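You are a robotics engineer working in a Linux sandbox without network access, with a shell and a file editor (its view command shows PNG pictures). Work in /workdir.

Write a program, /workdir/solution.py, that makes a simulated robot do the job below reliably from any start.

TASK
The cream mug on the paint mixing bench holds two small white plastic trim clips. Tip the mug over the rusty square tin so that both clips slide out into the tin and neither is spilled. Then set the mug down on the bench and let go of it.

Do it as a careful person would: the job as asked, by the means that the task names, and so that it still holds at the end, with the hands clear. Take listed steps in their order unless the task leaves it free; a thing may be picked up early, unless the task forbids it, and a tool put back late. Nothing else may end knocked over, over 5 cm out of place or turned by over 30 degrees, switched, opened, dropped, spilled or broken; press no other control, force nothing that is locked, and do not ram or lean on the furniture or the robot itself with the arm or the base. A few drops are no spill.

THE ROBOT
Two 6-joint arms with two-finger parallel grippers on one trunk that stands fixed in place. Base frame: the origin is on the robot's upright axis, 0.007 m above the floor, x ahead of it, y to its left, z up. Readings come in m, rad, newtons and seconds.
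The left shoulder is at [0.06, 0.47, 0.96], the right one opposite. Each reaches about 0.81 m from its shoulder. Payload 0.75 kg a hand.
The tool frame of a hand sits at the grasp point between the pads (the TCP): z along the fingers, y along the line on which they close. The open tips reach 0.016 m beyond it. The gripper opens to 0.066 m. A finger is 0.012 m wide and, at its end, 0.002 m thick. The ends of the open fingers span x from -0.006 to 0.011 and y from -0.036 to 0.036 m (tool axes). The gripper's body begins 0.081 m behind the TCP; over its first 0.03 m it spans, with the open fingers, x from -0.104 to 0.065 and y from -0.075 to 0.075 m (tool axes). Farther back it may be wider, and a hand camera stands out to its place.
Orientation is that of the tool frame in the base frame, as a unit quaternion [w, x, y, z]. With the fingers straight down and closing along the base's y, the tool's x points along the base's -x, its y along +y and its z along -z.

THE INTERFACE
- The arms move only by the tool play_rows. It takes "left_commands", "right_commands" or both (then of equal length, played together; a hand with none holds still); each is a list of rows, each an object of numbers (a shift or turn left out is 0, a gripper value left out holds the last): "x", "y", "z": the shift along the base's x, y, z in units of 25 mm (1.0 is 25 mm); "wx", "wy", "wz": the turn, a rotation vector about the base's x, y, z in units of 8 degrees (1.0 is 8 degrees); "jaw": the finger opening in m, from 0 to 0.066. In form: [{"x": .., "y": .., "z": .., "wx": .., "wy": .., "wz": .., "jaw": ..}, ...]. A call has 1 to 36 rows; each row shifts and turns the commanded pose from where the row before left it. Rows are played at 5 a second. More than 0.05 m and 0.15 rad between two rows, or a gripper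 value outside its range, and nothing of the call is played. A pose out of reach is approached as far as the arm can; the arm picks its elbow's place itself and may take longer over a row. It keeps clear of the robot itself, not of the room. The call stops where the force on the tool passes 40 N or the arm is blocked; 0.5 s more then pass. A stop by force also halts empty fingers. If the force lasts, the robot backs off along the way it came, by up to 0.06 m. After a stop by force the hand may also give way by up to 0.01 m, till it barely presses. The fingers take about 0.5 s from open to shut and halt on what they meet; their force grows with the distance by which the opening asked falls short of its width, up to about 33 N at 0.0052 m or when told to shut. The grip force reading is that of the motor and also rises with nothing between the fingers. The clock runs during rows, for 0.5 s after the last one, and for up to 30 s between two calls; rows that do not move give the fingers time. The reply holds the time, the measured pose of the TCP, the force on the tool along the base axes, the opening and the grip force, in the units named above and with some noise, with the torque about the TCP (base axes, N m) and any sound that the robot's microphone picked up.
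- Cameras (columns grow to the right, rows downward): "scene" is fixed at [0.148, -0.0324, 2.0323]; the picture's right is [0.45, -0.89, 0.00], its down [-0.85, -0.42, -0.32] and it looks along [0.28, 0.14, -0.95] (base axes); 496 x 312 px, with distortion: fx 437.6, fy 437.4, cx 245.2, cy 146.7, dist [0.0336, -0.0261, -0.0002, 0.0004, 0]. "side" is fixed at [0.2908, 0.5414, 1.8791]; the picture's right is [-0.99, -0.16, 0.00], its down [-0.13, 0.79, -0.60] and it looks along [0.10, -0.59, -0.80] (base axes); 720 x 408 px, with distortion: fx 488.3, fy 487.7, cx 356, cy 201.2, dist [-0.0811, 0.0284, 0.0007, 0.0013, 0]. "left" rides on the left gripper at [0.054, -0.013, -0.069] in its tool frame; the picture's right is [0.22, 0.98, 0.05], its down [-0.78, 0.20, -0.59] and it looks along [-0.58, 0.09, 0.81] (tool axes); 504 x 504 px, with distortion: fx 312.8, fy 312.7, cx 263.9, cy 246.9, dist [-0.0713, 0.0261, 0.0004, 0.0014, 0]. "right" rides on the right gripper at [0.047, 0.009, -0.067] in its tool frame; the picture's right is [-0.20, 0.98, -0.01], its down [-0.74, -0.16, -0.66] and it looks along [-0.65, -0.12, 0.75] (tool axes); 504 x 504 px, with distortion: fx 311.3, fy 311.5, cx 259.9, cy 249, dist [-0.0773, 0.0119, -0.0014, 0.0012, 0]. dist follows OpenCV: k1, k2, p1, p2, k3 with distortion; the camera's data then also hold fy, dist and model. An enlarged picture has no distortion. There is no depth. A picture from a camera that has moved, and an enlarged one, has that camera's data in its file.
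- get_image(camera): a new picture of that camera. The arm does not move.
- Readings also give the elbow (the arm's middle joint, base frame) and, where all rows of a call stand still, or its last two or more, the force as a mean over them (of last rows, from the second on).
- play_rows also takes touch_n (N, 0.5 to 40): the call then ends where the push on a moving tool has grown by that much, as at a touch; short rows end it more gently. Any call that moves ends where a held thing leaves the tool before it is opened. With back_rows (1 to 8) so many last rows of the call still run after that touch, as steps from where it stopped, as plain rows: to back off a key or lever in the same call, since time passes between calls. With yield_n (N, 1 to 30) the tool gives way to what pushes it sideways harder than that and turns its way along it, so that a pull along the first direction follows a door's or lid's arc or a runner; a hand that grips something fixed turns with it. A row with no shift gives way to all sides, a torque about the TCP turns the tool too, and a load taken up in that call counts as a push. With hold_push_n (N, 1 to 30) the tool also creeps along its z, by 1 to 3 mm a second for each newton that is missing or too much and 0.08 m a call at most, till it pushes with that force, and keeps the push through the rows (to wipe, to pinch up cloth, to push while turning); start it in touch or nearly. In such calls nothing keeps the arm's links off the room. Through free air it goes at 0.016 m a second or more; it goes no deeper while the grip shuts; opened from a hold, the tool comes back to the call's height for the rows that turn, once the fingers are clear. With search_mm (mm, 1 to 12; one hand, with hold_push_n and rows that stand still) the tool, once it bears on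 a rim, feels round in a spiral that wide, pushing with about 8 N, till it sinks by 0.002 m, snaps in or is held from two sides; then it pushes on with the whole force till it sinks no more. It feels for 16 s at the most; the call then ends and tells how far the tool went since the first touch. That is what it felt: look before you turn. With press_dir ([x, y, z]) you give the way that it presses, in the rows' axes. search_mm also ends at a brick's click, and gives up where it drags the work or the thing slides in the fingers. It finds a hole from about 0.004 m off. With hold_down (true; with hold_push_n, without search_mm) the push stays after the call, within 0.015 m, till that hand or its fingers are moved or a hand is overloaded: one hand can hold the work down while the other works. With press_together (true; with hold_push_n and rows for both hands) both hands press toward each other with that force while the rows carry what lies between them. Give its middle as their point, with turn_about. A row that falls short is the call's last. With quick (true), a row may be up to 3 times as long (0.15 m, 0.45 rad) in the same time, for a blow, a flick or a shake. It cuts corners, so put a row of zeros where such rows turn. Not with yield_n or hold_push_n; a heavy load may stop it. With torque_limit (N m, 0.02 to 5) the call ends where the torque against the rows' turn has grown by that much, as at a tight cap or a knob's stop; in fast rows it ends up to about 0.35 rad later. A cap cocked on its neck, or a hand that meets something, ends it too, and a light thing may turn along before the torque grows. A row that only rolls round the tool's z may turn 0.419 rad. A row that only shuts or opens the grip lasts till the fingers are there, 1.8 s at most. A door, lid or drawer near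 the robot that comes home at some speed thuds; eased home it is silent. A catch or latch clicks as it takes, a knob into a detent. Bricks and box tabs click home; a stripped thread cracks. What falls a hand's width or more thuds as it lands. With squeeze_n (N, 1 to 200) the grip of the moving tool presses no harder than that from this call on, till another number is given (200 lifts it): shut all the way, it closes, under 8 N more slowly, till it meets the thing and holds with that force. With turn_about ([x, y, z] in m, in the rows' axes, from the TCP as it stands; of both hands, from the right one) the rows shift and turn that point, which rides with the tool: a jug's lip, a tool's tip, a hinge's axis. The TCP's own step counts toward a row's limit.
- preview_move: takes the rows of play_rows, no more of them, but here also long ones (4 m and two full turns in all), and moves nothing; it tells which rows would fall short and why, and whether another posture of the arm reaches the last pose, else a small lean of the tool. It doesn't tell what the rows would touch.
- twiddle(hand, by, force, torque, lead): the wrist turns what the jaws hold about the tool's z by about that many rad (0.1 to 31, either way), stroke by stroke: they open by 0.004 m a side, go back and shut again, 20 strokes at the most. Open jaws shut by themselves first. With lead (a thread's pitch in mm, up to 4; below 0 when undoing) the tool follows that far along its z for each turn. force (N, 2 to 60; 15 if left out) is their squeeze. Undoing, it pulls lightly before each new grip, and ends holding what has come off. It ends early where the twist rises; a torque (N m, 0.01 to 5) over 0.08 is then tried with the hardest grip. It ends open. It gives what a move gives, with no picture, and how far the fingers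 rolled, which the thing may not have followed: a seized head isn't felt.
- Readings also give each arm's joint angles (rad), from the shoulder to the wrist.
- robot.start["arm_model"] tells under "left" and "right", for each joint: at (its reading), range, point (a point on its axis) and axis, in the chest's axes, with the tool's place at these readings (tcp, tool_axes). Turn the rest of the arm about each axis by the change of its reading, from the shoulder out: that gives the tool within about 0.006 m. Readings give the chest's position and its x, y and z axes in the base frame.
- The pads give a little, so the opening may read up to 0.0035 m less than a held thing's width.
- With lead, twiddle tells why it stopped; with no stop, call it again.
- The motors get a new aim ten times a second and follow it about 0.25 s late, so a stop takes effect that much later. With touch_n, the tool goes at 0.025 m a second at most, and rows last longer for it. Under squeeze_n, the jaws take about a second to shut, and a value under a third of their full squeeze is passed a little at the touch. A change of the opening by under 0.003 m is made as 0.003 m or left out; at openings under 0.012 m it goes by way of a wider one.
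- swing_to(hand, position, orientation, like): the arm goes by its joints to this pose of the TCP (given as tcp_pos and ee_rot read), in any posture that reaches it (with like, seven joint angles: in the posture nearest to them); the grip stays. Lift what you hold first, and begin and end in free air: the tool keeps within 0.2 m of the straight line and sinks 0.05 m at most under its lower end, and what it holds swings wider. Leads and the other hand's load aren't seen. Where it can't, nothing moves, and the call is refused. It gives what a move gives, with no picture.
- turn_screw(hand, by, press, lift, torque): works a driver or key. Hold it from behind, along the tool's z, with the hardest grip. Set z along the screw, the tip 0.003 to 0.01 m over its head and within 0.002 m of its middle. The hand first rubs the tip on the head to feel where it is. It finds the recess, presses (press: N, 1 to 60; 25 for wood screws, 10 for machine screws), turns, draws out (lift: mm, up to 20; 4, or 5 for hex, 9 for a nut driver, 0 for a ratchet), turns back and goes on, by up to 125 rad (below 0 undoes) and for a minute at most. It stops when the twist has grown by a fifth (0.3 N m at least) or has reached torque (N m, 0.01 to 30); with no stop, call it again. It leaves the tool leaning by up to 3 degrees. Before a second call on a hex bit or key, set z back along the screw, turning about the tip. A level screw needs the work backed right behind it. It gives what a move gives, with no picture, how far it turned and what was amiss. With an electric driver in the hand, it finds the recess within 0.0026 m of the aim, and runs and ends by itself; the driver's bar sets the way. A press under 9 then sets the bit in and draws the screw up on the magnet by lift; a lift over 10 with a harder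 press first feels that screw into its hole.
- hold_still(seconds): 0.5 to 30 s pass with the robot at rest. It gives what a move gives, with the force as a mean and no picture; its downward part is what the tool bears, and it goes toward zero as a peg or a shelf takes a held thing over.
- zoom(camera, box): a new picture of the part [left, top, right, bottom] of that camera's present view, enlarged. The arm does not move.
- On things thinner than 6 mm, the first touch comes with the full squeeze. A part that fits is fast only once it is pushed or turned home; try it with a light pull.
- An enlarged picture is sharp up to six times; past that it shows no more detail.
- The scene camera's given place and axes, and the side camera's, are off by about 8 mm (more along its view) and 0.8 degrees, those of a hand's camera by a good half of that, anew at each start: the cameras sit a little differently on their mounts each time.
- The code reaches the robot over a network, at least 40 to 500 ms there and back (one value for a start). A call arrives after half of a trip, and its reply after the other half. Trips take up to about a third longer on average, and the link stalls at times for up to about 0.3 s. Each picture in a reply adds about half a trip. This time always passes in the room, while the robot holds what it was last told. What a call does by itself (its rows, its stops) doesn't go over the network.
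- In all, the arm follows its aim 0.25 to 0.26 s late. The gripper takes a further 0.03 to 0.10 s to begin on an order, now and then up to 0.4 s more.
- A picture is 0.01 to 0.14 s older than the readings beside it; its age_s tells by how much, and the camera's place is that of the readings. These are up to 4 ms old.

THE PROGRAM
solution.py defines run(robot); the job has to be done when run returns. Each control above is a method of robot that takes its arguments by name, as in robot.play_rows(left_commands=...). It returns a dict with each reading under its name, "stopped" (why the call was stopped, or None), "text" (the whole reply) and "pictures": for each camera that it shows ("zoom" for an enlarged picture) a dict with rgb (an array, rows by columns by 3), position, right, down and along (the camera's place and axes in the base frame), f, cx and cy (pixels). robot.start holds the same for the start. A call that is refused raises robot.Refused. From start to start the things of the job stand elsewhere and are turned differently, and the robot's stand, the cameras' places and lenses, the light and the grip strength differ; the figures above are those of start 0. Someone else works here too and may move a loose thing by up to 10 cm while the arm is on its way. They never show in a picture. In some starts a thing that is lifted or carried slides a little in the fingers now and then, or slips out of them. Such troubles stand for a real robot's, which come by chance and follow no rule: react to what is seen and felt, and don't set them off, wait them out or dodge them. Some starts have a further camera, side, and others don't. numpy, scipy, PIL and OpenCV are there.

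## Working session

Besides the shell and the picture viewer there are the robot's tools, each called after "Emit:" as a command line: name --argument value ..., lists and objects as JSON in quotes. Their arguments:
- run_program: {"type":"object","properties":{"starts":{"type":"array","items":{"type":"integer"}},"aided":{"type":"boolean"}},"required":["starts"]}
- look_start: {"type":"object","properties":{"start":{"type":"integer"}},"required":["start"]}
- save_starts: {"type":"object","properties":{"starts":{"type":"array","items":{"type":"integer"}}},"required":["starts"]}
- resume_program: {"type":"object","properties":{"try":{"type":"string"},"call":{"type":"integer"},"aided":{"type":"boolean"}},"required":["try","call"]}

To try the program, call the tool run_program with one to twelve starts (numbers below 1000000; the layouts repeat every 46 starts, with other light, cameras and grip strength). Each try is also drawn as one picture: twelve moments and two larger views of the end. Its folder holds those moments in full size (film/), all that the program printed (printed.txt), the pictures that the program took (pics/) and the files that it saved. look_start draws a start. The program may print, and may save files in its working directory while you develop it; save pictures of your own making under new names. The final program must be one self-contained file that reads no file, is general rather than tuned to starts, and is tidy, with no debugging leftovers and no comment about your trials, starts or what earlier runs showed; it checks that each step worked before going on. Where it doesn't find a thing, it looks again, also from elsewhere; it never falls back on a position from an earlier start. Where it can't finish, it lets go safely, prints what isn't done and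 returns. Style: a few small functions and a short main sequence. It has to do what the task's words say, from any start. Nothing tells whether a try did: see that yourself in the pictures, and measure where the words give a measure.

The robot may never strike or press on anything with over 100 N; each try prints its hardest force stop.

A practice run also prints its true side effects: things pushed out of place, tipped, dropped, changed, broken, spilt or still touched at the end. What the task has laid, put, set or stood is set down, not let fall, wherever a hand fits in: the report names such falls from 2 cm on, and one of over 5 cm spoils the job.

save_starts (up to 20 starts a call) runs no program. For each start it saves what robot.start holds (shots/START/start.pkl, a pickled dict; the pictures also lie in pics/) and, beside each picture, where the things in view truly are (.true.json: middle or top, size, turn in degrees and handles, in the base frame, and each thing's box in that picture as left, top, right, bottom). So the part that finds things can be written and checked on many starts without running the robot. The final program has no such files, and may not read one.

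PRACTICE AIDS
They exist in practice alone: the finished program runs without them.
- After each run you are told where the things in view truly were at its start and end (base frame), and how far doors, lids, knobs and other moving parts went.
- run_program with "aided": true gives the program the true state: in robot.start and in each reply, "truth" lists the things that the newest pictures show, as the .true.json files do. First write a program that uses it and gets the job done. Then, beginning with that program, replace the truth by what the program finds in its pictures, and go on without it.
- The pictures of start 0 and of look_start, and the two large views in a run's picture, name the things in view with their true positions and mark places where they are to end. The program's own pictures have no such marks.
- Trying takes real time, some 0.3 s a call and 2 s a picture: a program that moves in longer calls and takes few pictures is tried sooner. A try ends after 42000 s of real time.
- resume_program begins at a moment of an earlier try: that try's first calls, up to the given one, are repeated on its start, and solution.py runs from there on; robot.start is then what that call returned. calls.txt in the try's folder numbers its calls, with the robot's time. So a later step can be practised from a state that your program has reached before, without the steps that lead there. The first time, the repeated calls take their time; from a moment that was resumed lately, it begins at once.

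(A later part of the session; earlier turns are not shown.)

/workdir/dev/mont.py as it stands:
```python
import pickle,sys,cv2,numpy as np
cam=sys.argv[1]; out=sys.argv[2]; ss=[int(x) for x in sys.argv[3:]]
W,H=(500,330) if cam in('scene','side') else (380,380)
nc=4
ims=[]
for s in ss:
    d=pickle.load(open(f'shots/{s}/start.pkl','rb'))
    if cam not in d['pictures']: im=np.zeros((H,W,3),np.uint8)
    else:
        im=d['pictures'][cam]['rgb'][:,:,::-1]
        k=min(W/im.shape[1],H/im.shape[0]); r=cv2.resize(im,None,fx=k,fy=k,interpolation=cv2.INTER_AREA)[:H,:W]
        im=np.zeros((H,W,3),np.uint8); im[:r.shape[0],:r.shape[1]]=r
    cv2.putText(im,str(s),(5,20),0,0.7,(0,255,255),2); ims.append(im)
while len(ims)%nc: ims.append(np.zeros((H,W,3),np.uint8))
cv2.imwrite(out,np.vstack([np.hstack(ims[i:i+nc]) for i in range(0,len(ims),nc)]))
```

```bash
cd /workdir; ls -R runs/002_start13 | head -60; cut -c1-700 runs/002_start13/printed.txt | grep -v "^left_\|^right_\|^chest" | head -30; cat runs/002_start13/calls.txt
```

```text
runs/002_start13:
calls.txt
film
film.png
out.pkl
pics
printed.txt
solution.py

runs/002_start13/film:
00_0s.png
01_0s.png
02_0s.png
03_5s.png
04_5s.png
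05_5s.png
06_5s.png
07_5s.png
08_5s.png
09_6s.png
10_6s.png
11_6s.png

runs/002_start13/pics:
000_left.json
000_left.png
000_right.json
000_right.png
000_scene.json
000_scene.png
000_side.json
000_side.png
001_zoom.json
001_zoom.png
002_zoom.json
002_zoom.png
003_zoom.json
003_zoom.png
004_zoom.json
004_zoom.png
007_right.json
007_right.png
/workdir/runs/002_start13 ['Refused', 'start']
[{'name': 'mug', 'centre': [0.572, 0.005, 0.921], 'size': [0.116, 0.078, 0.095], 'yaw': 179.0, 'tilt': 0, 'foot_top_z': [0.873, 0.968], 'handles': [[0.518, 0.007, 0.929]]}, {'name': 'rusty brush tin', 'centre': [0.587, 0.203, 0.936], 'size': [0.124, 0.124, 0.125], 'yaw': 120.0, 'tilt': 0, 'foot_top_z': [0.873, 0.998]}, {'name': 'masking tape roll', 'centre': [0.427, 0.478, 0.886], 'size': [0.107, 0.112, 0.025], 'yaw': -151.0, 'tilt': 0, 'foot_top_z': [0.873, 0.898]}, {'name': 'masking tape roll', 'centre': [0.408, 0.707, 0.886], 'size': [0.107, 0.112, 0.025], 'yaw': -36.0, 'tilt': 0, 'foot_top_z': [0.873, 0.898]}, {'name': 'spray gun cup', 'centre': [0.362, 0.842, 0.931], 'size': [0.078, 0.0
dict_keys(['stopped', 'text', '4.48 times; it has an f, cx and cy of its own', 'truth', 'pictures'])
4.48 times; it has an f, cx and cy of its own
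{'zoom': {'position': array([ 0.2765, -0.6447,  1.8018]), 'right': array([ 0.9714, -0.2373,  0.    ]), 'down': array([-0.1474, -0.6035, -0.7837]), 'along': array([ 0.1859,  0.7613, -0.6212]), 'f': 1846.0, 'cx': 28.0, 'cy': -270.7, 'age_s': 0.088, 'rgb': (312, 496, 3)}}
dict_keys(['stopped', 'text', '5.85 times; it has an f, cx and cy of its own', 'truth', 'pictures'])
5.85 times; it has an f, cx and cy of its own
{'zoom': {'position': array([ 0.6143, -1.4694,  1.9721]), 'right': array([0.9969, 0.0788, 0.    ]), 'down': array([ 0.0366, -0.4626, -0.8858]), 'along': array([-0.0698,  0.8831, -0.464 ]), 'f': 3158.8, 'cx': 231.7, 'cy': -227.1, 'age_s': 0.077, 'rgb': (411, 720, 3)}}
dict_keys(['stopped', 'text', '2.83 times; it has an f, cx and cy of its own', 'truth', 'pictures'])
2.83 times; it has an f, cx and cy of its own
{'zoom': {'position': array([ 0.2765, -0.6447,  1.8018]), 'right': array([ 0.9714, -0.2373,  0.    ]), 'down': array([-0.1474, -0.6035, -0.7837]), 'along': array([ 0.1859,  0.7613, -0.6212]), 'f': 1168.3, 'cx': 153.9, 'cy': 43.9, 'age_s': 0.091, 'rgb': (312, 496, 3)}}
dict_keys(['stopped', 'text', '3.73 times; it has an f, cx and cy of its own', 'truth', 'pictures'])
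3.73 times; it has an f, cx and cy of its own
{'zoom': {'position': array([ 0.6143, -1.4694,  1.9721]), 'right': array([0.9969, 0.0788, 0.    ]), 'down': array([ 0.0366, -0.4626, -0.8858]), 'along': array([-0.0698,  0.8831, -0.464 ]), 'f': 2015.8, 'cx': 251.6, 'cy': 59.9, 'age_s': 0.102, 'rgb': (411, 720, 3)}}
dict_keys(['stopped', 'text', 'time', 'left_tcp_pos', 'left_ee_rot', 'left_contact_force', 'left_ft_torque', 'left_gripper_width', 'left_gripper_force', 'left_joint angles', 'left_elbow', 'right_tcp_pos', 'right_ee_rot', 'right_contact_force', 'right_ft_torque', 'right_gripper_width', 'right_gripper_force', 'right_joint angles', 'right_elbow', "right joints allow a turn about the tool's z of", 'chest position', 'chest axes', 'truth', 'pictures']) time: 3.4
right joints allow a turn about the tool's z of: [2.269, -3.665]
{'stopped': None, 'text': 'right hand would fall short: row 1 (row 1: joint 5 at its end (1 is at the shoulder); short by 0.566 m and 0.0 rad; no clear posture reaches the last pose from here)', 'right hand would fall short': 'row 1 (row 1: joint 5 at its end (1 is at the shoulder); short by 0.566 m and 0.0 rad; no clear posture reaches the last pose from here)', 'truth': [{'name': 'mug', 'centre': [0.572, 0.005, 0.921], 'size': [0.116, 0.078, 0.095], 'yaw': 179.0, 'tilt': 0, 'foot_top_z': [0.873, 0.968], 'handles': [[0.518, 0.007, 0.929]]}, {'name': 'rusty brush tin', 'centre': [0.587, 0.203, 0.936], 'size': [0.124, 0.124, 0.125], 'yaw': 120.0, 'tilt': 0, 'foot_top_z': [0.873, 0.998]}, {'na
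dict_keys(['stopped', 'text', 'taken', 'truth', 'pictures']) taken
dict_keys(['stopped', 'text', 'time', 'left_tcp_pos', 'left_ee_rot', 'left_contact_force', 'left_mean force', 'left_ft_torque', 'left_gripper_width', 'left_gripper_force', 'left_joint angles', 'left_elbow', 'right_tcp_pos', 'right_ee_rot', 'right_contact_force', 'right_mean force', 'right_ft_torque', 'right_gripper_width', 'right_gripper_force', 'right_joint angles', 'right_elbow', 'chest position', 'chest axes', 'truth', 'pictures']) time: 5.4
1 0.1 s zoom
2 0.4 s zoom
3 0.7 s zoom
4 1.0 s zoom
5 3.4 s play_rows
6 3.9 s preview_move
7 4.1 s get_image
8 5.4 s hold_still
```

```bash
cd /workdir; cat > dev/tile.py <<'E'
import sys,cv2,numpy as np
def tile(ims,nc,W,H,labels=None):
    out=[]
    for i,im in enumerate(ims):
        k=min(W/im.shape[1],H/im.shape[0]); r=cv2.resize(im,None,fx=k,fy=k,interpolation=cv2.INTER_AREA if k<1 else cv2.INTER_CUBIC)[:H,:W]
        t=np.zeros((H,W,3),np.uint8); t[:r.shape[0],:r.shape[1]]=r
        if labels: cv2.putText(t,str(labels[i]),(4,14),0,0.45,(0,255,255),1)
        out.append(t)
    while len(out)%nc: out.append(np.zeros((H,W,3),np.uint8))
    return np.vstack([np.hstack(out[i:i+nc]) for i in range(0,len(out),nc)])
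if __name__=='__main__':
    out,nc,W,H=sys.argv[1],*map(int,sys.argv[2:5]); fs=sys.argv[5:]
    cv2.imwrite(out,tile([cv2.imread(f) for f in fs],nc,W,H,[f.replace('runs/','').replace('pics/','')[:-4] for f in fs]))
E
P=runs/002_start13/pics; python3 dev/tile.py view/a.png 3 600 400 $P/00[1-4]_zoom.png $P/007_right.png $P/000_side.png; python3 dev/mont.py side view/m2.png $(seq 0 11); python3 -c "
import cv2; im=cv2.imread('view/m2.png'); cv2.imwrite('view/m2.png',cv2.resize(im,None,fx=.7,fy=.7,interpolation=cv2.INTER_AREA))"
```

```text
(no output)
```

View /workdir/view/a.png

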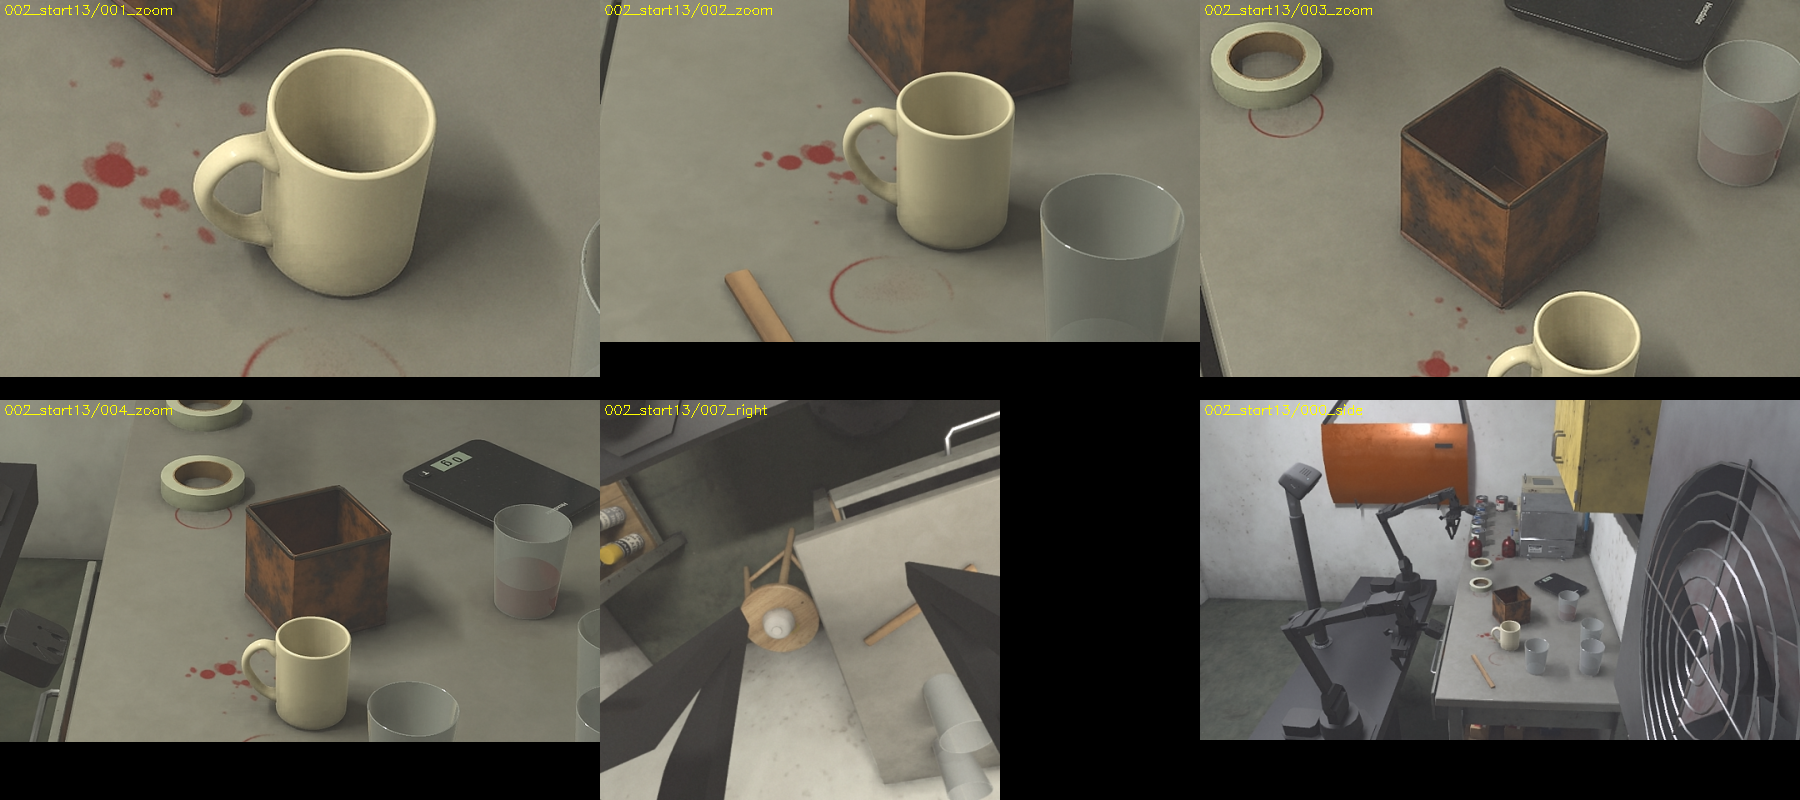

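View /workdir/view/m2.png

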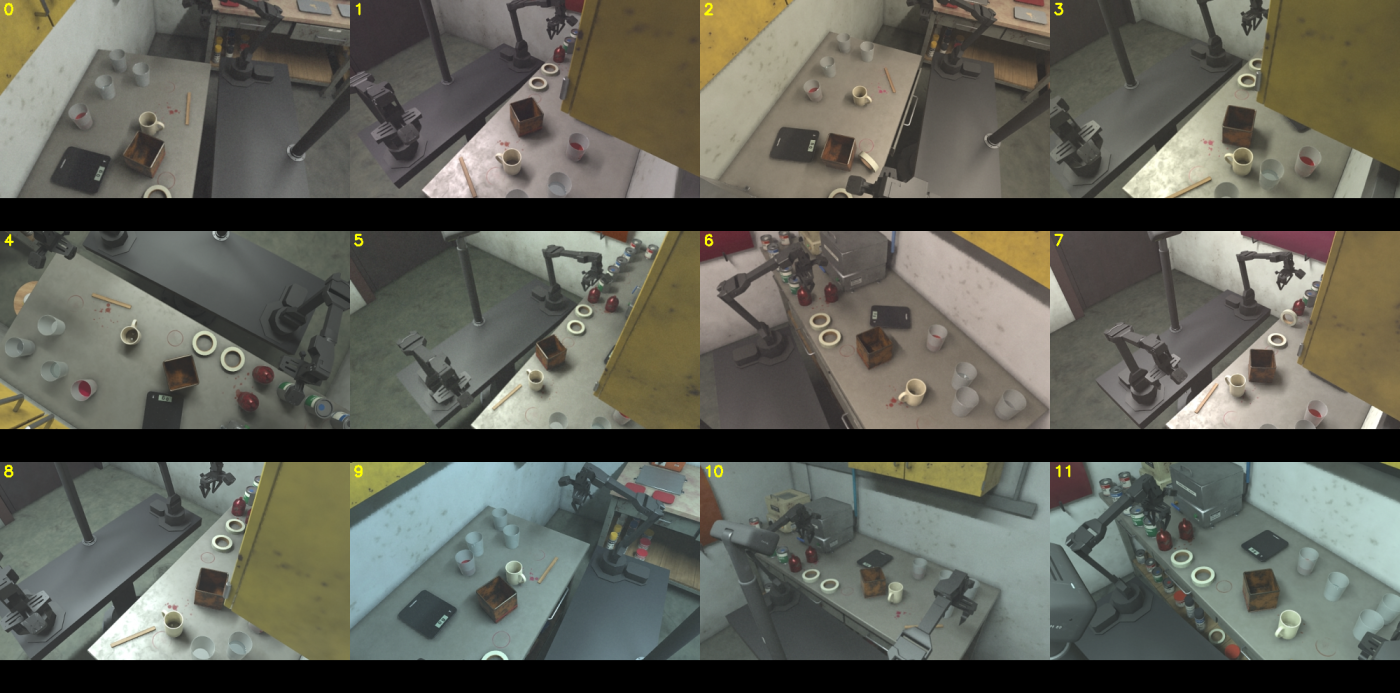

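```bash
cd /workdir; cat > dev/rect.py <<'E'
import json,cv2,numpy as np,pickle
from scipy.spatial.transform import Rotation as Rot
out=[]
for n in('001','002'):
    P=f'runs/002_start13/pics/{n}_zoom'
    p=json.load(open(P+'.json')); im=cv2.imread(P+'.png')
    xs=np.arange(0.48,0.68,0.00025); zs=np.arange(1.02,0.82,-0.00025)
    X,Z=np.meshgrid(xs,zs); W=np.stack([X,0*X+0.006,Z],-1)-p['position']
    z=W@p['along']; u=p['cx']+p['f']*(W@p['right'])/z; v=p['cy']+p['f']*(W@p['down'])/z
    r=cv2.remap(im,u.astype('f'),v.astype('f'),cv2.INTER_CUBIC)
    r[::40]=r[::40]*0.6; r[:,::40]=r[:,::40]*0.6
    out.append(r)
cv2.imwrite('view/a.png',np.hstack(out))
np.set_printoptions(precision=3,suppress=True)
for s in range(0,20):
    d=pickle.load(open(f'shots/{s}/start.pkl','rb'))
    o=[]
    for h in('left','right'):
        R=Rot.from_quat(d[h+'_ee_rot'],scalar_first=True).as_matrix(); p=d['pictures'][h]
        o+=[R.T@(p['position']-d[h+'_tcp_pos']),R.T@p['along'],p['f']]
    print(s,*o)
E
python3 dev/rect.py
```

```text
0 [ 0.053 -0.012 -0.07 ] [-0.583  0.089  0.808] 312.8 [ 0.048  0.009 -0.067] [-0.647 -0.123  0.752] 311.3
1 [ 0.05  -0.012 -0.07 ] [-0.526  0.128  0.841] 288.5 [ 0.046  0.014 -0.067] [-0.552 -0.077  0.83 ] 295.5
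2 [ 0.048 -0.007 -0.066] [-0.624  0.141  0.768] 318.4 [ 0.049  0.017 -0.069] [-0.622 -0.131  0.772] 271.0
3 [ 0.048 -0.007 -0.07 ] [-0.61   0.146  0.779] 305.5 [ 0.053  0.012 -0.067] [-0.565 -0.176  0.806] 293.9
4 [ 0.046 -0.007 -0.066] [-0.577  0.174  0.798] 326.9 [ 0.052  0.011 -0.071] [-0.523 -0.089  0.848] 314.4
5 [ 0.055 -0.012 -0.069] [-0.575  0.083  0.814] 317.5 [ 0.051  0.009 -0.068] [-0.546 -0.205  0.812] 333.9
6 [ 0.047 -0.011 -0.065] [-0.577  0.133  0.806] 331.3 [ 0.052  0.009 -0.067] [-0.623 -0.131  0.771] 321.0
7 [ 0.047 -0.015 -0.067] [-0.637  0.143  0.757] 321.3 [ 0.058  0.012 -0.068] [-0.561 -0.176  0.809] 314.3
8 [ 0.054 -0.011 -0.066] [-0.563  0.188  0.804] 316.6 [ 0.049  0.015 -0.069] [-0.58  -0.088  0.81 ] 332.5
9 [ 0.052 -0.006 -0.066] [-0.524  0.149  0.839] 350.2 [ 0.05   0.011 -0.067] [-0.533 -0.104  0.839] 309.6
10 [ 0.055 -0.008 -0.071] [-0.544  0.127  0.829] 328.4 [ 0.051  0.018 -0.066] [-0.506 -0.171  0.845] 312.9
11 [ 0.056 -0.016 -0.071] [-0.515  0.184  0.837] 352.7 [ 0.054  0.012 -0.069] [-0.599 -0.213  0.772] 308.6
12 [ 0.055 -0.008 -0.07 ] [-0.555  0.186  0.811] 342.8 [ 0.056  0.01  -0.068] [-0.492 -0.197  0.848] 335.3
13 [ 0.053 -0.011 -0.065] [-0.591  0.193  0.783] 296.0 [ 0.049  0.01  -0.065] [-0.531 -0.187  0.827] 331.7
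14 [ 0.052 -0.015 -0.071] [-0.582  0.19   0.791] 307.1 [ 0.047  0.016 -0.07 ] [-0.544 -0.112  0.832] 321.4
15 [ 0.05  -0.019 -0.071] [-0.573  0.169  0.802] 282.8 [ 0.055  0.011 -0.071] [-0.581 -0.12   0.805] 314.0
16 [ 0.054 -0.02  -0.07 ] [-0.516  0.168  0.84 ] 326.3 [ 0.054  0.02  -0.071] [-0.553 -0.18   0.814] 369.0
17 [ 0.056 -0.016 -0.071] [-0.535  0.131  0.835] 323.4 [ 0.052  0.014 -0.067] [-0.577 -0.171  0.799] 337.1
18 [ 0.05 -0.01 -0.07] [-0.58   0.12   0.805] 333.0 [ 0.053  0.017 -0.067] [-0.624 -0.209  0.753] 311.7
19 [ 0.055 -0.01  -0.067] [-0.57   0.108  0.815] 294.2 [ 0.051  0.012 -0.065] [-0.639 -0.153  0.753] 331.8
```

View /workdir/view/a.png

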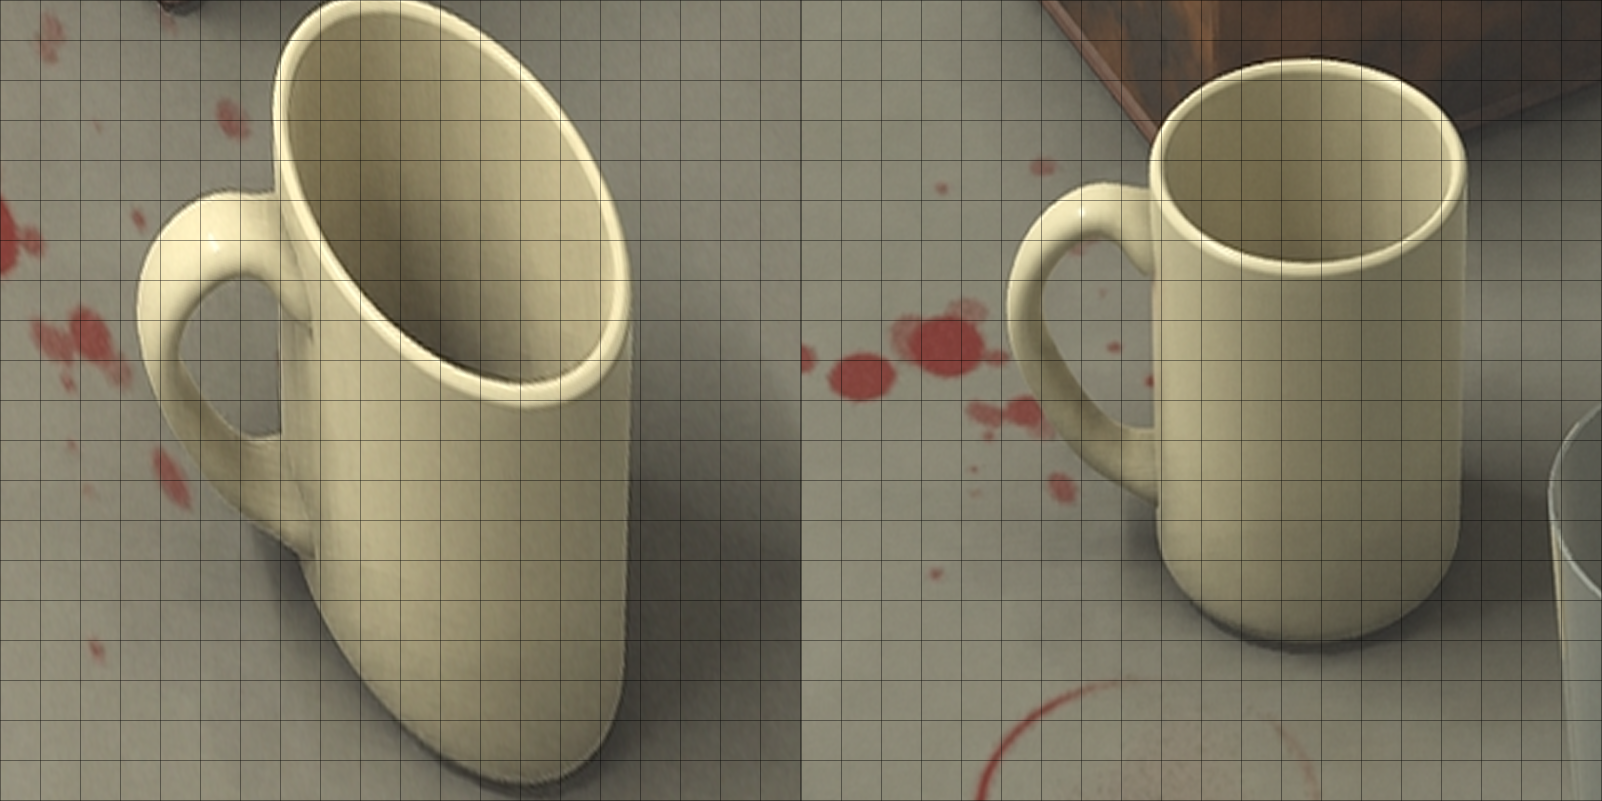

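```bash
cd /workdir; cat > dev/lib0.py <<'E'
import numpy as np, pickle
from scipy.spatial.transform import Rotation as Rot
np.set_printoptions(precision=4,suppress=True,linewidth=200)
def proj(p,X):
    d=np.asarray(X)-p['position']; z=d@p['along']
    return np.array([p['cx']+p['f']*(d@p['right'])/z,p['cy']+p['f']*(d@p['down'])/z])
def tool(yaw,pitch,roll=0.):
    return Rot.from_euler('ZYZ',[yaw,90+pitch,roll],degrees=True)
class Arm:
    def __init__(s,robot,side):
        s.robot,s.side=robot,side; s.r=robot.start; s.p,s.R=s.read()
    def read(s):
        return np.array(s.r[s.side+'_tcp_pos']),Rot.from_quat(s.r[s.side+'_ee_rot'],scalar_first=True)
    def play(s,rows,**k):
        for i in range(0,len(rows),36):
            s.r=s.robot.play_rows(**{s.side+'_commands':rows[i:i+36]},**k)
            if s.r['stopped']: print('STOPPED',s.r['stopped']); s.p,s.R=s.read(); return
    def go(s,p,R=None,v=0.025,w=6,**k):
        R=s.R if R is None else R
        d=p-s.p; rv=np.degrees((R*s.R.inv()).as_rotvec())
        n=int(np.ceil(max(np.linalg.norm(d)/v,np.linalg.norm(rv)/w,1)))
        row=dict(zip(('x','y','z','wx','wy','wz'),map(float,np.r_[d/n/0.025,rv/n/8])))
        s.p,s.R=np.array(p),R
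        s.play([row]*n,**k)
    def jaw(s,j,**k): s.play([{'jaw':j},{},{}],**k)
    def rep(s,tag):
        p,R=s.read(); m=thing(s.r,'mug') or {}
        print(tag,'t',s.r['time'],'err',((p-s.p)*1000).round(1),np.degrees((R*s.R.inv()).as_rotvec()).round(1),'w',s.r[s.side+'_gripper_width'],s.r[s.side+'_gripper_force'],'F',s.r[s.side+'_contact_force'],'mug',m.get('centre'),m.get('yaw'),m.get('tilt'),m.get('foot_top_z'))
def thing(r,n):
    return next((t for t in r['truth'] if t['name']==n),None)
def zoom(robot,cam,X,h=50):
    u,v=proj(robot.start['pictures'][cam],X)
    try: return robot.zoom(camera=cam,box=[int(u-h*1.6),int(v-h),int(u+h*1.6),int(v+h)])
    except robot.Refused as e: print('refused',e)
def mugpose(r):
    m=thing(r,'mug'); a=np.radians(m['yaw']); d=np.array([np.cos(a),np.sin(a),0])
    c=np.array(m['centre'])-0.019*d; c[2]=m['foot_top_z'][0]
    return c,d,m['yaw']-180
E
cat dev/lib0.py > solution.py; cat >> solution.py <<'E'
def run(robot):
    a=Arm(robot,'right')
    up=np.array([0,0,1.])
    for pitch,r,z in[(30,0.070,0.060),(30,0.060,0.076),(45,0.060,0.066),(45,0.062,0.045),(60,0.066,0.052)]:
        print('---',pitch,r,z)
        c,d,yaw=mugpose(a.r)
        R=tool(yaw,pitch); g=c+r*d+z*up; ax=R.apply([0,0,1])
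        a.go(g-0.06*ax+0.1*up,R); a.go(g-0.06*ax); a.rep('pre')
        a.play([{}]); a.rep('pre')
        robot.get_image(camera='right')
        a.go(g,v=0.01); a.rep('at')
        e=g-a.read()[0]; a.go(g+e); a.rep('at')
        g=a.p
        robot.get_image(camera='right')
        a.jaw(0.0); a.rep('shut')
        a.go(g+0.06*up,v=0.01); a.rep('lift')
        zoom(robot,'side',g+0.06*up,40)
        robot.get_image(camera='right')
        a.r=robot.hold_still(seconds=5); a.rep('hold')
        a.go(a.p,tool(yaw,pitch,-50)); a.rep('roll')
        a.go(a.p,R); a.rep('back')
        a.go(g,v=0.008); a.rep('down')
        a.jaw(0.066); a.rep('open')
        a.go(g-0.06*ax,v=0.015)
E
```

```text
(no output)
```

Emit:
run_program --starts '[13]' --aided true

```text
start 13: the program ran to its end; ended at 146 s after 85 calls; force stops 0; side effects: none; picture: runs/003_start13/film.png
truly, at the start (base frame, m): mug middle [0.572, 0.005, 0.921], turned 179.0 degrees; rusty brush tin middle [0.587, 0.203, 0.936], turned 120.0 degrees; masking tape roll middle [0.427, 0.478, 0.886], turned -151.0 degrees; masking tape roll middle [0.408, 0.707, 0.886], turned -36.0 degrees; spray gun cup middle [0.362, 0.842, 0.931], turned -100.0 degrees
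truly, at the end (base frame, m): mug middle [0.572, -0.032, 0.921], turned 179.0 degrees; rusty brush tin middle [0.587, 0.203, 0.936], turned 120.0 degrees; stirring stick middle [0.495, -0.164, 0.877], turned -62.0 degrees; mixing cup middle [0.692, -0.13, 0.928], turned -93.0 degrees; mixing bench right drawer middle [0.452, 0.061, 0.734], slid to 0.0601 (shut 0.0, open 0.336); masking tape roll middle [0.427, 0.478, 0.886], turned -151.0 degrees; indicator lens middle [0.361, 0.149, 0.708], turned -100.0 degrees; masking tape roll middle [0.408, 0.707, 0.886], turned -36.0 degrees; cup of grey primer middle [0.895, -0.118, 0.928], turned -61.0 degrees; cup of thinner middle [0.911, 0.024, 0.928], turned -135.0 degrees; trim clip middle [0.334, 0.27, 0.705], turned -87.0 degrees; cup of red base coat middle [0.836, 0.241, 0.928], turned -70.0 degrees; spray gun cup middle [0.362, 0.842, 0.931], turned -100.0 degrees
truly, parts that move: mixing bench right drawer slides from 0 (shut) to 336 (open) mm: 60.1 at the start, 60.1 to 60.1 on the way, 60.1 at the end
.6  1.2 -7.7] [-0.5  0.1  0.1] w 0.0139 33.5 F [-7.0, -6.1, 1.0] mug [0.572, -0.021, 0.921] -177.0 0 [0.873, 0.968]
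lift t 100.7 err [ -5.1  -1.4 -35.9] [-2.4  1.7  0.1] w 0.0139 32.9 F [-3.7, -6.3, -10.8] mug [0.577, -0.024, 0.936] 180.0 23 [0.869, 1.004]
hold t 106.9 err [ -5.1  -1.3 -35.6] [-2.4  1.7  0.1] w 0.0139 33.0 F [-4.7, -6.8, -9.1] mug [0.577, -0.024, 0.936] 180.0 23 [0.869, 1.004]
roll t 109.5 err [ -2.3   0.2 -26.2] [-1.7  1.4  0.6] w 0.0139 32.7 F [-3.1, -4.8, -5.2] mug [0.571, -0.002, 0.938] -155.0 44 [0.857, 1.019]
back t 112.0 err [ -2.6  -1.5 -25.7] [-2.1  1.4 -0. ] w 0.0137 32.5 F [1.4, -0.5, -4.7] mug [0.577, -0.024, 0.939] -180.0 28 [0.869, 1.009]
down t 114.3 err [-4.1  0.7 -3.4] [-0.5  0.1  0.1] w 0.0139 33.0 F [1.3, 4.6, 5.7] mug [0.572, -0.024, 0.921] -180.0 1 [0.873, 0.969]
open t 116.0 err [-3.2 -1.5 -7.1] [-0.9  0.1 -0.1] w 0.0659 0.0 F [-7.3, -9.7, 2.7] mug [0.572, -0.023, 0.921] -180.0 0 [0.873, 0.968]
--- 60 0.066 0.052
pre t 120.8 err [ -3.8   2.4 -55.8] [-2.3 -2.9  0.5] w 0.0659 0.0 F [16.9, 24.1, 1.3] mug [0.572, -0.023, 0.921] -180.0 0 [0.873, 0.968]
pre t 121.7 err [ -4.    2.3 -56.9] [-2.4 -2.9  0.5] w 0.0659 0.1 F [16.8, 24.3, 0.2] mug [0.572, -0.023, 0.921] -180.0 0 [0.873, 0.968]
at t 124.2 err [ -9.3   2.1 -29.1] [-0.5 -4.1  0.5] w 0.0661 0.5 F [-18.0, -19.5, 5.1] mug [0.572, -0.023, 0.921] -180.0 0 [0.873, 0.968]
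at t 125.3 err [ -6.8   2.4 -39.1] [-0.6 -4.1  0.4] w 0.0659 0.1 F [-18.3, -22.6, -2.7] mug [0.572, -0.023, 0.921] -180.0 0 [0.873, 0.968]
shut t 127.4 err [ -6.9   3.6 -38.4] [-0.4 -4.   0.5] w 0.0139 32.8 F [-11.2, -12.5, 0.2] mug [0.571, -0.028, 0.921] -178.0 0 [0.873, 0.968]
lift t 129.3 err [ -5.3   0.  -43.2] [-0.8 -3.5  0.5] w 0.0139 33.1 F [-19.6, -23.5, -8.9] mug [0.577, -0.032, 0.944] 179.0 44 [0.869, 1.018]
hold t 135.6 err [ -5.3   0.  -43.3] [-0.9 -3.4  0.3] w 0.0139 33.0 F [-20.1, -25.2, -9.3] mug [0.577, -0.032, 0.943] 179.0 44 [0.869, 1.018]
roll t 138.2 err [ -2.1   0.1 -44.5] [ 2.2 -2.1  1.6] w 0.0139 33.4 F [16.3, 20.2, 9.6] mug [0.572, -0.008, 0.941] -157.0 51 [0.857, 1.024]
back t 140.8 err [ -4.6  -0.6 -44. ] [-1.3 -3.4  0.7] w 0.0137 33.2 F [-16.2, -22.3, -7.4] mug [0.578, -0.033, 0.943] 179.0 42 [0.869, 1.018]
down t 143.1 err [ -5.8   1.2 -38.2] [-0.9 -3.8  0.8] w 0.0139 32.5 F [11.1, 16.9, 9.5] mug [0.571, -0.032, 0.921] 179.0 1 [0.872, 0.97]
open t 144.6 err [ -5.7   0.4 -36.5] [-0.8 -4.   0.5] w 0.0661 0.1 F [-8.9, -11.6, -0.4] mug [0.572, -0.032, 0.921] 179.0 0 [0.873, 0.968]
```

```bash
cd /workdir; cat runs/003*/printed.txt; ls runs/003*/pics/*.png
```

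```text
--- 30 0.07 0.06
pre t 6.5 err [-2.6 -0.4 -1.8] [-0.3 -0.3 -0.4] w 0.0661 0.0 F [0.9, 3.2, 5.0] mug [0.572, 0.005, 0.921] 179.0 0 [0.873, 0.968]
pre t 7.4 err [-2.6 -0.5 -2.2] [-0.3 -0.3 -0.4] w 0.0661 0.0 F [1.3, 3.4, 4.8] mug [0.572, 0.005, 0.921] 179.0 0 [0.873, 0.968]
at t 9.9 err [-4.7 -2.1 -6. ] [-0.8 -0.2 -0.3] w 0.0661 0.1 F [-12.1, -18.8, 1.5] mug [0.572, 0.005, 0.921] 179.0 0 [0.873, 0.968]
at t 10.9 err [-5.  -0.9 -6.6] [-0.6 -0.2  0.2] w 0.0661 0.1 F [-13.1, -20.5, 0.4] mug [0.572, 0.005, 0.921] 179.0 0 [0.873, 0.968]
shut t 13.0 err [-4.1 -1.2 -6.9] [-0.7 -0.3  0.1] w 0.0112 33.2 F [-4.4, -6.1, 2.3] mug [0.572, 0.0, 0.921] -174.0 0 [0.873, 0.968]
lift t 15.1 err [ -2.8  -0.1 -37.1] [-2.8  1.5  0.2] w 0.0108 32.7 F [-1.9, -3.0, -9.1] mug [0.571, 0.001, 0.934] -175.0 18 [0.87, 0.998]
hold t 21.4 err [ -2.4   0.3 -36.6] [-2.7  1.5  0.2] w 0.0108 32.6 F [-0.6, -3.0, -8.6] mug [0.571, 0.001, 0.934] -176.0 19 [0.87, 0.999]
roll t 24.1 err [ -3.1   3.2 -31.7] [-1.6  1.2  0.5] w 0.0106 32.8 F [16.4, 27.9, -0.9] mug [0.566, 0.01, 0.936] -160.0 48 [0.856, 1.016]
back t 26.6 err [ -2.6  -1.3 -31. ] [-3.1  1.2  0.1] w 0.0106 33.4 F [2.1, 6.0, -3.8] mug [0.569, -0.002, 0.936] -177.0 23 [0.869, 1.003]
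down t 29.1 err [-3.9  0.8 -3. ] [-0.3 -0.3  0.1] w 0.0106 33.4 F [0.4, 3.4, 5.1] mug [0.571, -0.001, 0.922] -178.0 2 [0.873, 0.972]
open t 30.8 err [-3.4  0.1 -6.3] [-0.5 -0.1 -0.1] w 0.0661 0.1 F [-8.2, -14.6, 1.5] mug [0.57, -0.002, 0.921] -178.0 0 [0.873, 0.968]
--- 30 0.06 0.076
pre t 35.7 err [-3.5 -0.5 -3. ] [-0.2 -0.4 -0.3] w 0.0661 0.0 F [0.1, 2.8, 4.6] mug [0.57, -0.002, 0.921] -178.0 0 [0.873, 0.968]
pre t 36.6 err [-3.2 -1.  -3.6] [-0.3 -0.4 -0.2] w 0.0661 0.2 F [0.4, 3.7, 4.9] mug [0.57, -0.002, 0.921] -178.0 0 [0.873, 0.968]
at t 39.0 err [-5.5 -1.9 -8.3] [-0.7 -0.3 -0.3] w 0.0661 0.0 F [-12.9, -17.3, 1.1] mug [0.57, -0.002, 0.921] -178.0 0 [0.873, 0.968]
at t 39.9 err [-6.  -0.3 -7.6] [-0.5 -0.3  0.1] w 0.0661 0.0 F [-11.9, -20.0, 0.5] mug [0.57, -0.002, 0.921] -178.0 0 [0.873, 0.968]
shut t 42.0 err [-5.5 -0.1 -8.1] [-0.7 -0.2  0.2] w 0.0095 33.2 F [1.1, 3.0, 4.1] mug [0.573, -0.011, 0.922] -178.0 3 [0.872, 0.972]
lift t 43.9 err [ -2.7   0.2 -33.8] [-2.4  1.6 -0.2] w 0.0095 32.9 F [-5.0, -9.0, -9.1] mug [0.571, -0.01, 0.951] -178.0 7 [0.896, 1.006]
hold t 50.3 err [ -2.7   0.2 -33.6] [-2.5  1.6 -0.2] w 0.0094 32.5 F [-4.8, -9.9, -9.2] mug [0.57, -0.01, 0.951] -178.0 7 [0.896, 1.006]
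roll t 52.8 err [ -3.2   1.4 -37.2] [-2.2  2.   0.2] w 0.0094 33.1 F [3.9, 7.4, -6.9] mug [0.569, -0.012, 0.946] -157.0 42 [0.87, 1.022]
back t 55.3 err [ -1.9   1.  -31.4] [-2.6  1.4  0.2] w 0.0094 32.6 F [-1.4, -2.6, -6.9] mug [0.571, -0.009, 0.953] -177.0 7 [0.898, 1.008]
down t 57.6 err [-2.6 -0.1 -3.4] [-0.6 -0.3  0. ] w 0.0095 32.9 F [1.6, 5.3, 6.7] mug [0.573, -0.011, 0.924] -178.0 4 [0.871, 0.977]
open t 59.4 err [-2.9  0.2 -5.8] [-0.2 -0.3 -0. ] w 0.0661 0.0 F [-3.3, -3.9, 3.2] mug [0.572, -0.008, 0.921] -179.0 0 [0.873, 0.968]
--- 45 0.06 0.066
pre t 64.6 err [ -2.1   1.2 -23.6] [-2.3  1.1  0. ] w 0.0661 0.1 F [13.4, 22.1, 0.8] mug [0.572, -0.008, 0.921] -179.0 0 [0.873, 0.968]
pre t 65.5 err [ -2.2   1.4 -24.4] [-2.3  1.   0. ] w 0.0661 0.0 F [12.8, 21.1, 0.5] mug [0.572, -0.008, 0.921] -179.0 0 [0.873, 0.968]
at t 67.7 err [-5.   0.  -6.3] [-1.   0.2 -0.2] w 0.0661 0.0 F [-15.6, -20.5, -0.5] mug [0.572, -0.008, 0.921] -179.0 0 [0.873, 0.968]
at t 68.6 err [-3.8  0.7 -6.9] [-0.8 -0.   0. ] w 0.0661 0.1 F [-16.2, -23.6, -1.8] mug [0.572, -0.008, 0.921] -179.0 0 [0.873, 0.968]
shut t 70.7 err [-3.7  0.8 -7.1] [-0.8  0.1  0.1] w 0.0086 32.9 F [-8.2, -9.1, 1.2] mug [0.572, -0.013, 0.922] -176.0 2 [0.872, 0.971]
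lift t 72.6 err [ -3.1   0.7 -14. ] [-1.   0.6  0.2] w 0.0086 33.0 F [-19.0, -26.2, -9.4] mug [0.568, -0.013, 0.963] -177.0 13 [0.902, 1.024]
hold t 78.9 err [ -3.1   0.7 -13.7] [-1.   0.7  0.1] w 0.0086 32.8 F [-20.0, -26.5, -8.8] mug [0.568, -0.013, 0.963] -177.0 14 [0.902, 1.024]
roll t 81.4 err [ -3.5   1.2 -18.7] [-0.8  1.3  0. ] w 0.0086 32.9 F [1.5, 3.7, -0.9] mug [0.563, -0.007, 0.954] -149.0 38 [0.875, 1.033]
back t 84.0 err [ -2.5  -0.2 -14.7] [-1.1  0.8 -0.1] w 0.0086 32.7 F [5.9, 6.8, 3.1] mug [0.569, -0.014, 0.962] -177.0 14 [0.9, 1.023]
down t 86.3 err [-4.4  1.5 -8.1] [-1.1 -0.3  0.3] w 0.0085 33.1 F [10.2, 19.5, 8.8] mug [0.571, -0.015, 0.921] -178.0 1 [0.872, 0.97]
open t 88.0 err [-3.9 -0.6 -9.6] [-0.9  0.2 -0. ] w 0.0655 0.1 F [5.9, 9.0, 4.7] mug [0.572, -0.015, 0.921] -178.0 0 [0.873, 0.968]
--- 45 0.062 0.045
pre t 92.4 err [ -4.3  -0.3 -14.1] [-1.3  0.6 -0.3] w 0.0655 0.2 F [7.1, 12.8, 1.2] mug [0.572, -0.015, 0.921] -178.0 0 [0.873, 0.968]
pre t 93.4 err [ -4.3  -0.2 -14.9] [-1.4  0.6 -0.2] w 0.0655 0.0 F [8.1, 12.3, 2.9] mug [0.572, -0.015, 0.921] -178.0 0 [0.873, 0.968]
at t 95.6 err [-4.8 -2.  -6.9] [-0.9  0.2 -0.2] w 0.0655 0.0 F [-14.4, -17.6, 0.9] mug [0.572, -0.015, 0.921] -178.0 0 [0.873, 0.968]
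at t 96.5 err [-4.8  0.7 -8.1] [-0.6 -0.   0.1] w 0.0655 0.1 F [-14.1, -20.2, -0.2] mug [0.572, -0.015, 0.921] -178.0 0 [0.873, 0.968]
shut t 98.5 err [-4.6  1.2 -7.7] [-0.5  0.1  0.1] w 0.0139 33.5 F [-7.0, -6.1, 1.0] mug [0.572, -0.021, 0.921] -177.0 0 [0.873, 0.968]
lift t 100.7 err [ -5.1  -1.4 -35.9] [-2.4  1.7  0.1] w 0.0139 32.9 F [-3.7, -6.3, -10.8] mug [0.577, -0.024, 0.936] 180.0 23 [0.869, 1.004]
hold t 106.9 err [ -5.1  -1.3 -35.6] [-2.4  1.7  0.1] w 0.0139 33.0 F [-4.7, -6.8, -9.1] mug [0.577, -0.024, 0.936] 180.0 23 [0.869, 1.004]
roll t 109.5 err [ -2.3   0.2 -26.2] [-1.7  1.4  0.6] w 0.0139 32.7 F [-3.1, -4.8, -5.2] mug [0.571, -0.002, 0.938] -155.0 44 [0.857, 1.019]
back t 112.0 err [ -2.6  -1.5 -25.7] [-2.1  1.4 -0. ] w 0.0137 32.5 F [1.4, -0.5, -4.7] mug [0.577, -0.024, 0.939] -180.0 28 [0.869, 1.009]
down t 114.3 err [-4.1  0.7 -3.4] [-0.5  0.1  0.1] w 0.0139 33.0 F [1.3, 4.6, 5.7] mug [0.572, -0.024, 0.921] -180.0 1 [0.873, 0.969]
open t 116.0 err [-3.2 -1.5 -7.1] [-0.9  0.1 -0.1] w 0.0659 0.0 F [-7.3, -9.7, 2.7] mug [0.572, -0.023, 0.921] -180.0 0 [0.873, 0.968]
--- 60 0.066 0.052
pre t 120.8 err [ -3.8   2.4 -55.8] [-2.3 -2.9  0.5] w 0.0659 0.0 F [16.9, 24.1, 1.3] mug [0.572, -0.023, 0.921] -180.0 0 [0.873, 0.968]
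pre t 121.7 err [ -4.    2.3 -56.9] [-2.4 -2.9  0.5] w 0.0659 0.1 F [16.8, 24.3, 0.2] mug [0.572, -0.023, 0.921] -180.0 0 [0.873, 0.968]
at t 124.2 err [ -9.3   2.1 -29.1] [-0.5 -4.1  0.5] w 0.0661 0.5 F [-18.0, -19.5, 5.1] mug [0.572, -0.023, 0.921] -180.0 0 [0.873, 0.968]
at t 125.3 err [ -6.8   2.4 -39.1] [-0.6 -4.1  0.4] w 0.0659 0.1 F [-18.3, -22.6, -2.7] mug [0.572, -0.023, 0.921] -180.0 0 [0.873, 0.968]
shut t 127.4 err [ -6.9   3.6 -38.4] [-0.4 -4.   0.5] w 0.0139 32.8 F [-11.2, -12.5, 0.2] mug [0.571, -0.028, 0.921] -178.0 0 [0.873, 0.968]
lift t 129.3 err [ -5.3   0.  -43.2] [-0.8 -3.5  0.5] w 0.0139 33.1 F [-19.6, -23.5, -8.9] mug [0.577, -0.032, 0.944] 179.0 44 [0.869, 1.018]
hold t 135.6 err [ -5.3   0.  -43.3] [-0.9 -3.4  0.3] w 0.0139 33.0 F [-20.1, -25.2, -9.3] mug [0.577, -0.032, 0.943] 179.0 44 [0.869, 1.018]
roll t 138.2 err [ -2.1   0.1 -44.5] [ 2.2 -2.1  1.6] w 0.0139 33.4 F [16.3, 20.2, 9.6] mug [0.572, -0.008, 0.941] -157.0 51 [0.857, 1.024]
back t 140.8 err [ -4.6  -0.6 -44. ] [-1.3 -3.4  0.7] w 0.0137 33.2 F [-16.2, -22.3, -7.4] mug [0.578, -0.033, 0.943] 179.0 42 [0.869, 1.018]
down t 143.1 err [ -5.8   1.2 -38.2] [-0.9 -3.8  0.8] w 0.0139 32.5 F [11.1, 16.9, 9.5] mug [0.571, -0.032, 0.921] 179.0 1 [0.872, 0.97]
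open t 144.6 err [ -5.7   0.4 -36.5] [-0.8 -4.   0.5] w 0.0661 0.1 F [-8.9, -11.6, -0.4] mug [0.572, -0.032, 0.921] 179.0 0 [0.873, 0.968]
runs/003_start13/pics/000_left.png
runs/003_start13/pics/000_right.png
runs/003_start13/pics/000_scene.png
runs/003_start13/pics/000_side.png
runs/003_start13/pics/005_right.png
runs/003_start13/pics/008_right.png
runs/003_start13/pics/012_zoom.png
runs/003_start13/pics/013_right.png
runs/003_start13/pics/026_right.png
runs/003_start13/pics/030_right.png
runs/003_start13/pics/033_zoom.png
runs/003_start13/pics/035_right.png
runs/003_start13/pics/048_right.png
runs/003_start13/pics/052_right.png
runs/003_start13/pics/055_zoom.png
runs/003_start13/pics/057_right.png
runs/003_start13/pics/070_right.png
runs/003_start13/pics/074_right.png
runs/003_start13/pics/078_zoom.png
runs/003_start13/pics/079_right.png
runs/003_start13/pics/092_right.png
runs/003_start13/pics/095_right.png
runs/003_start13/pics/099_zoom.png
runs/003_start13/pics/100_right.png
```

```bash
cd /workdir; P=runs/003_start13/pics; python3 dev/tile.py view/a.png 3 560 330 $P/012_zoom.png $P/033_zoom.png $P/055_zoom.png $P/026_right.png $P/030_right.png $P/035_right.png $P/048_right.png $P/052_right.png $P/057_right.png
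```

```text
(no output)
```

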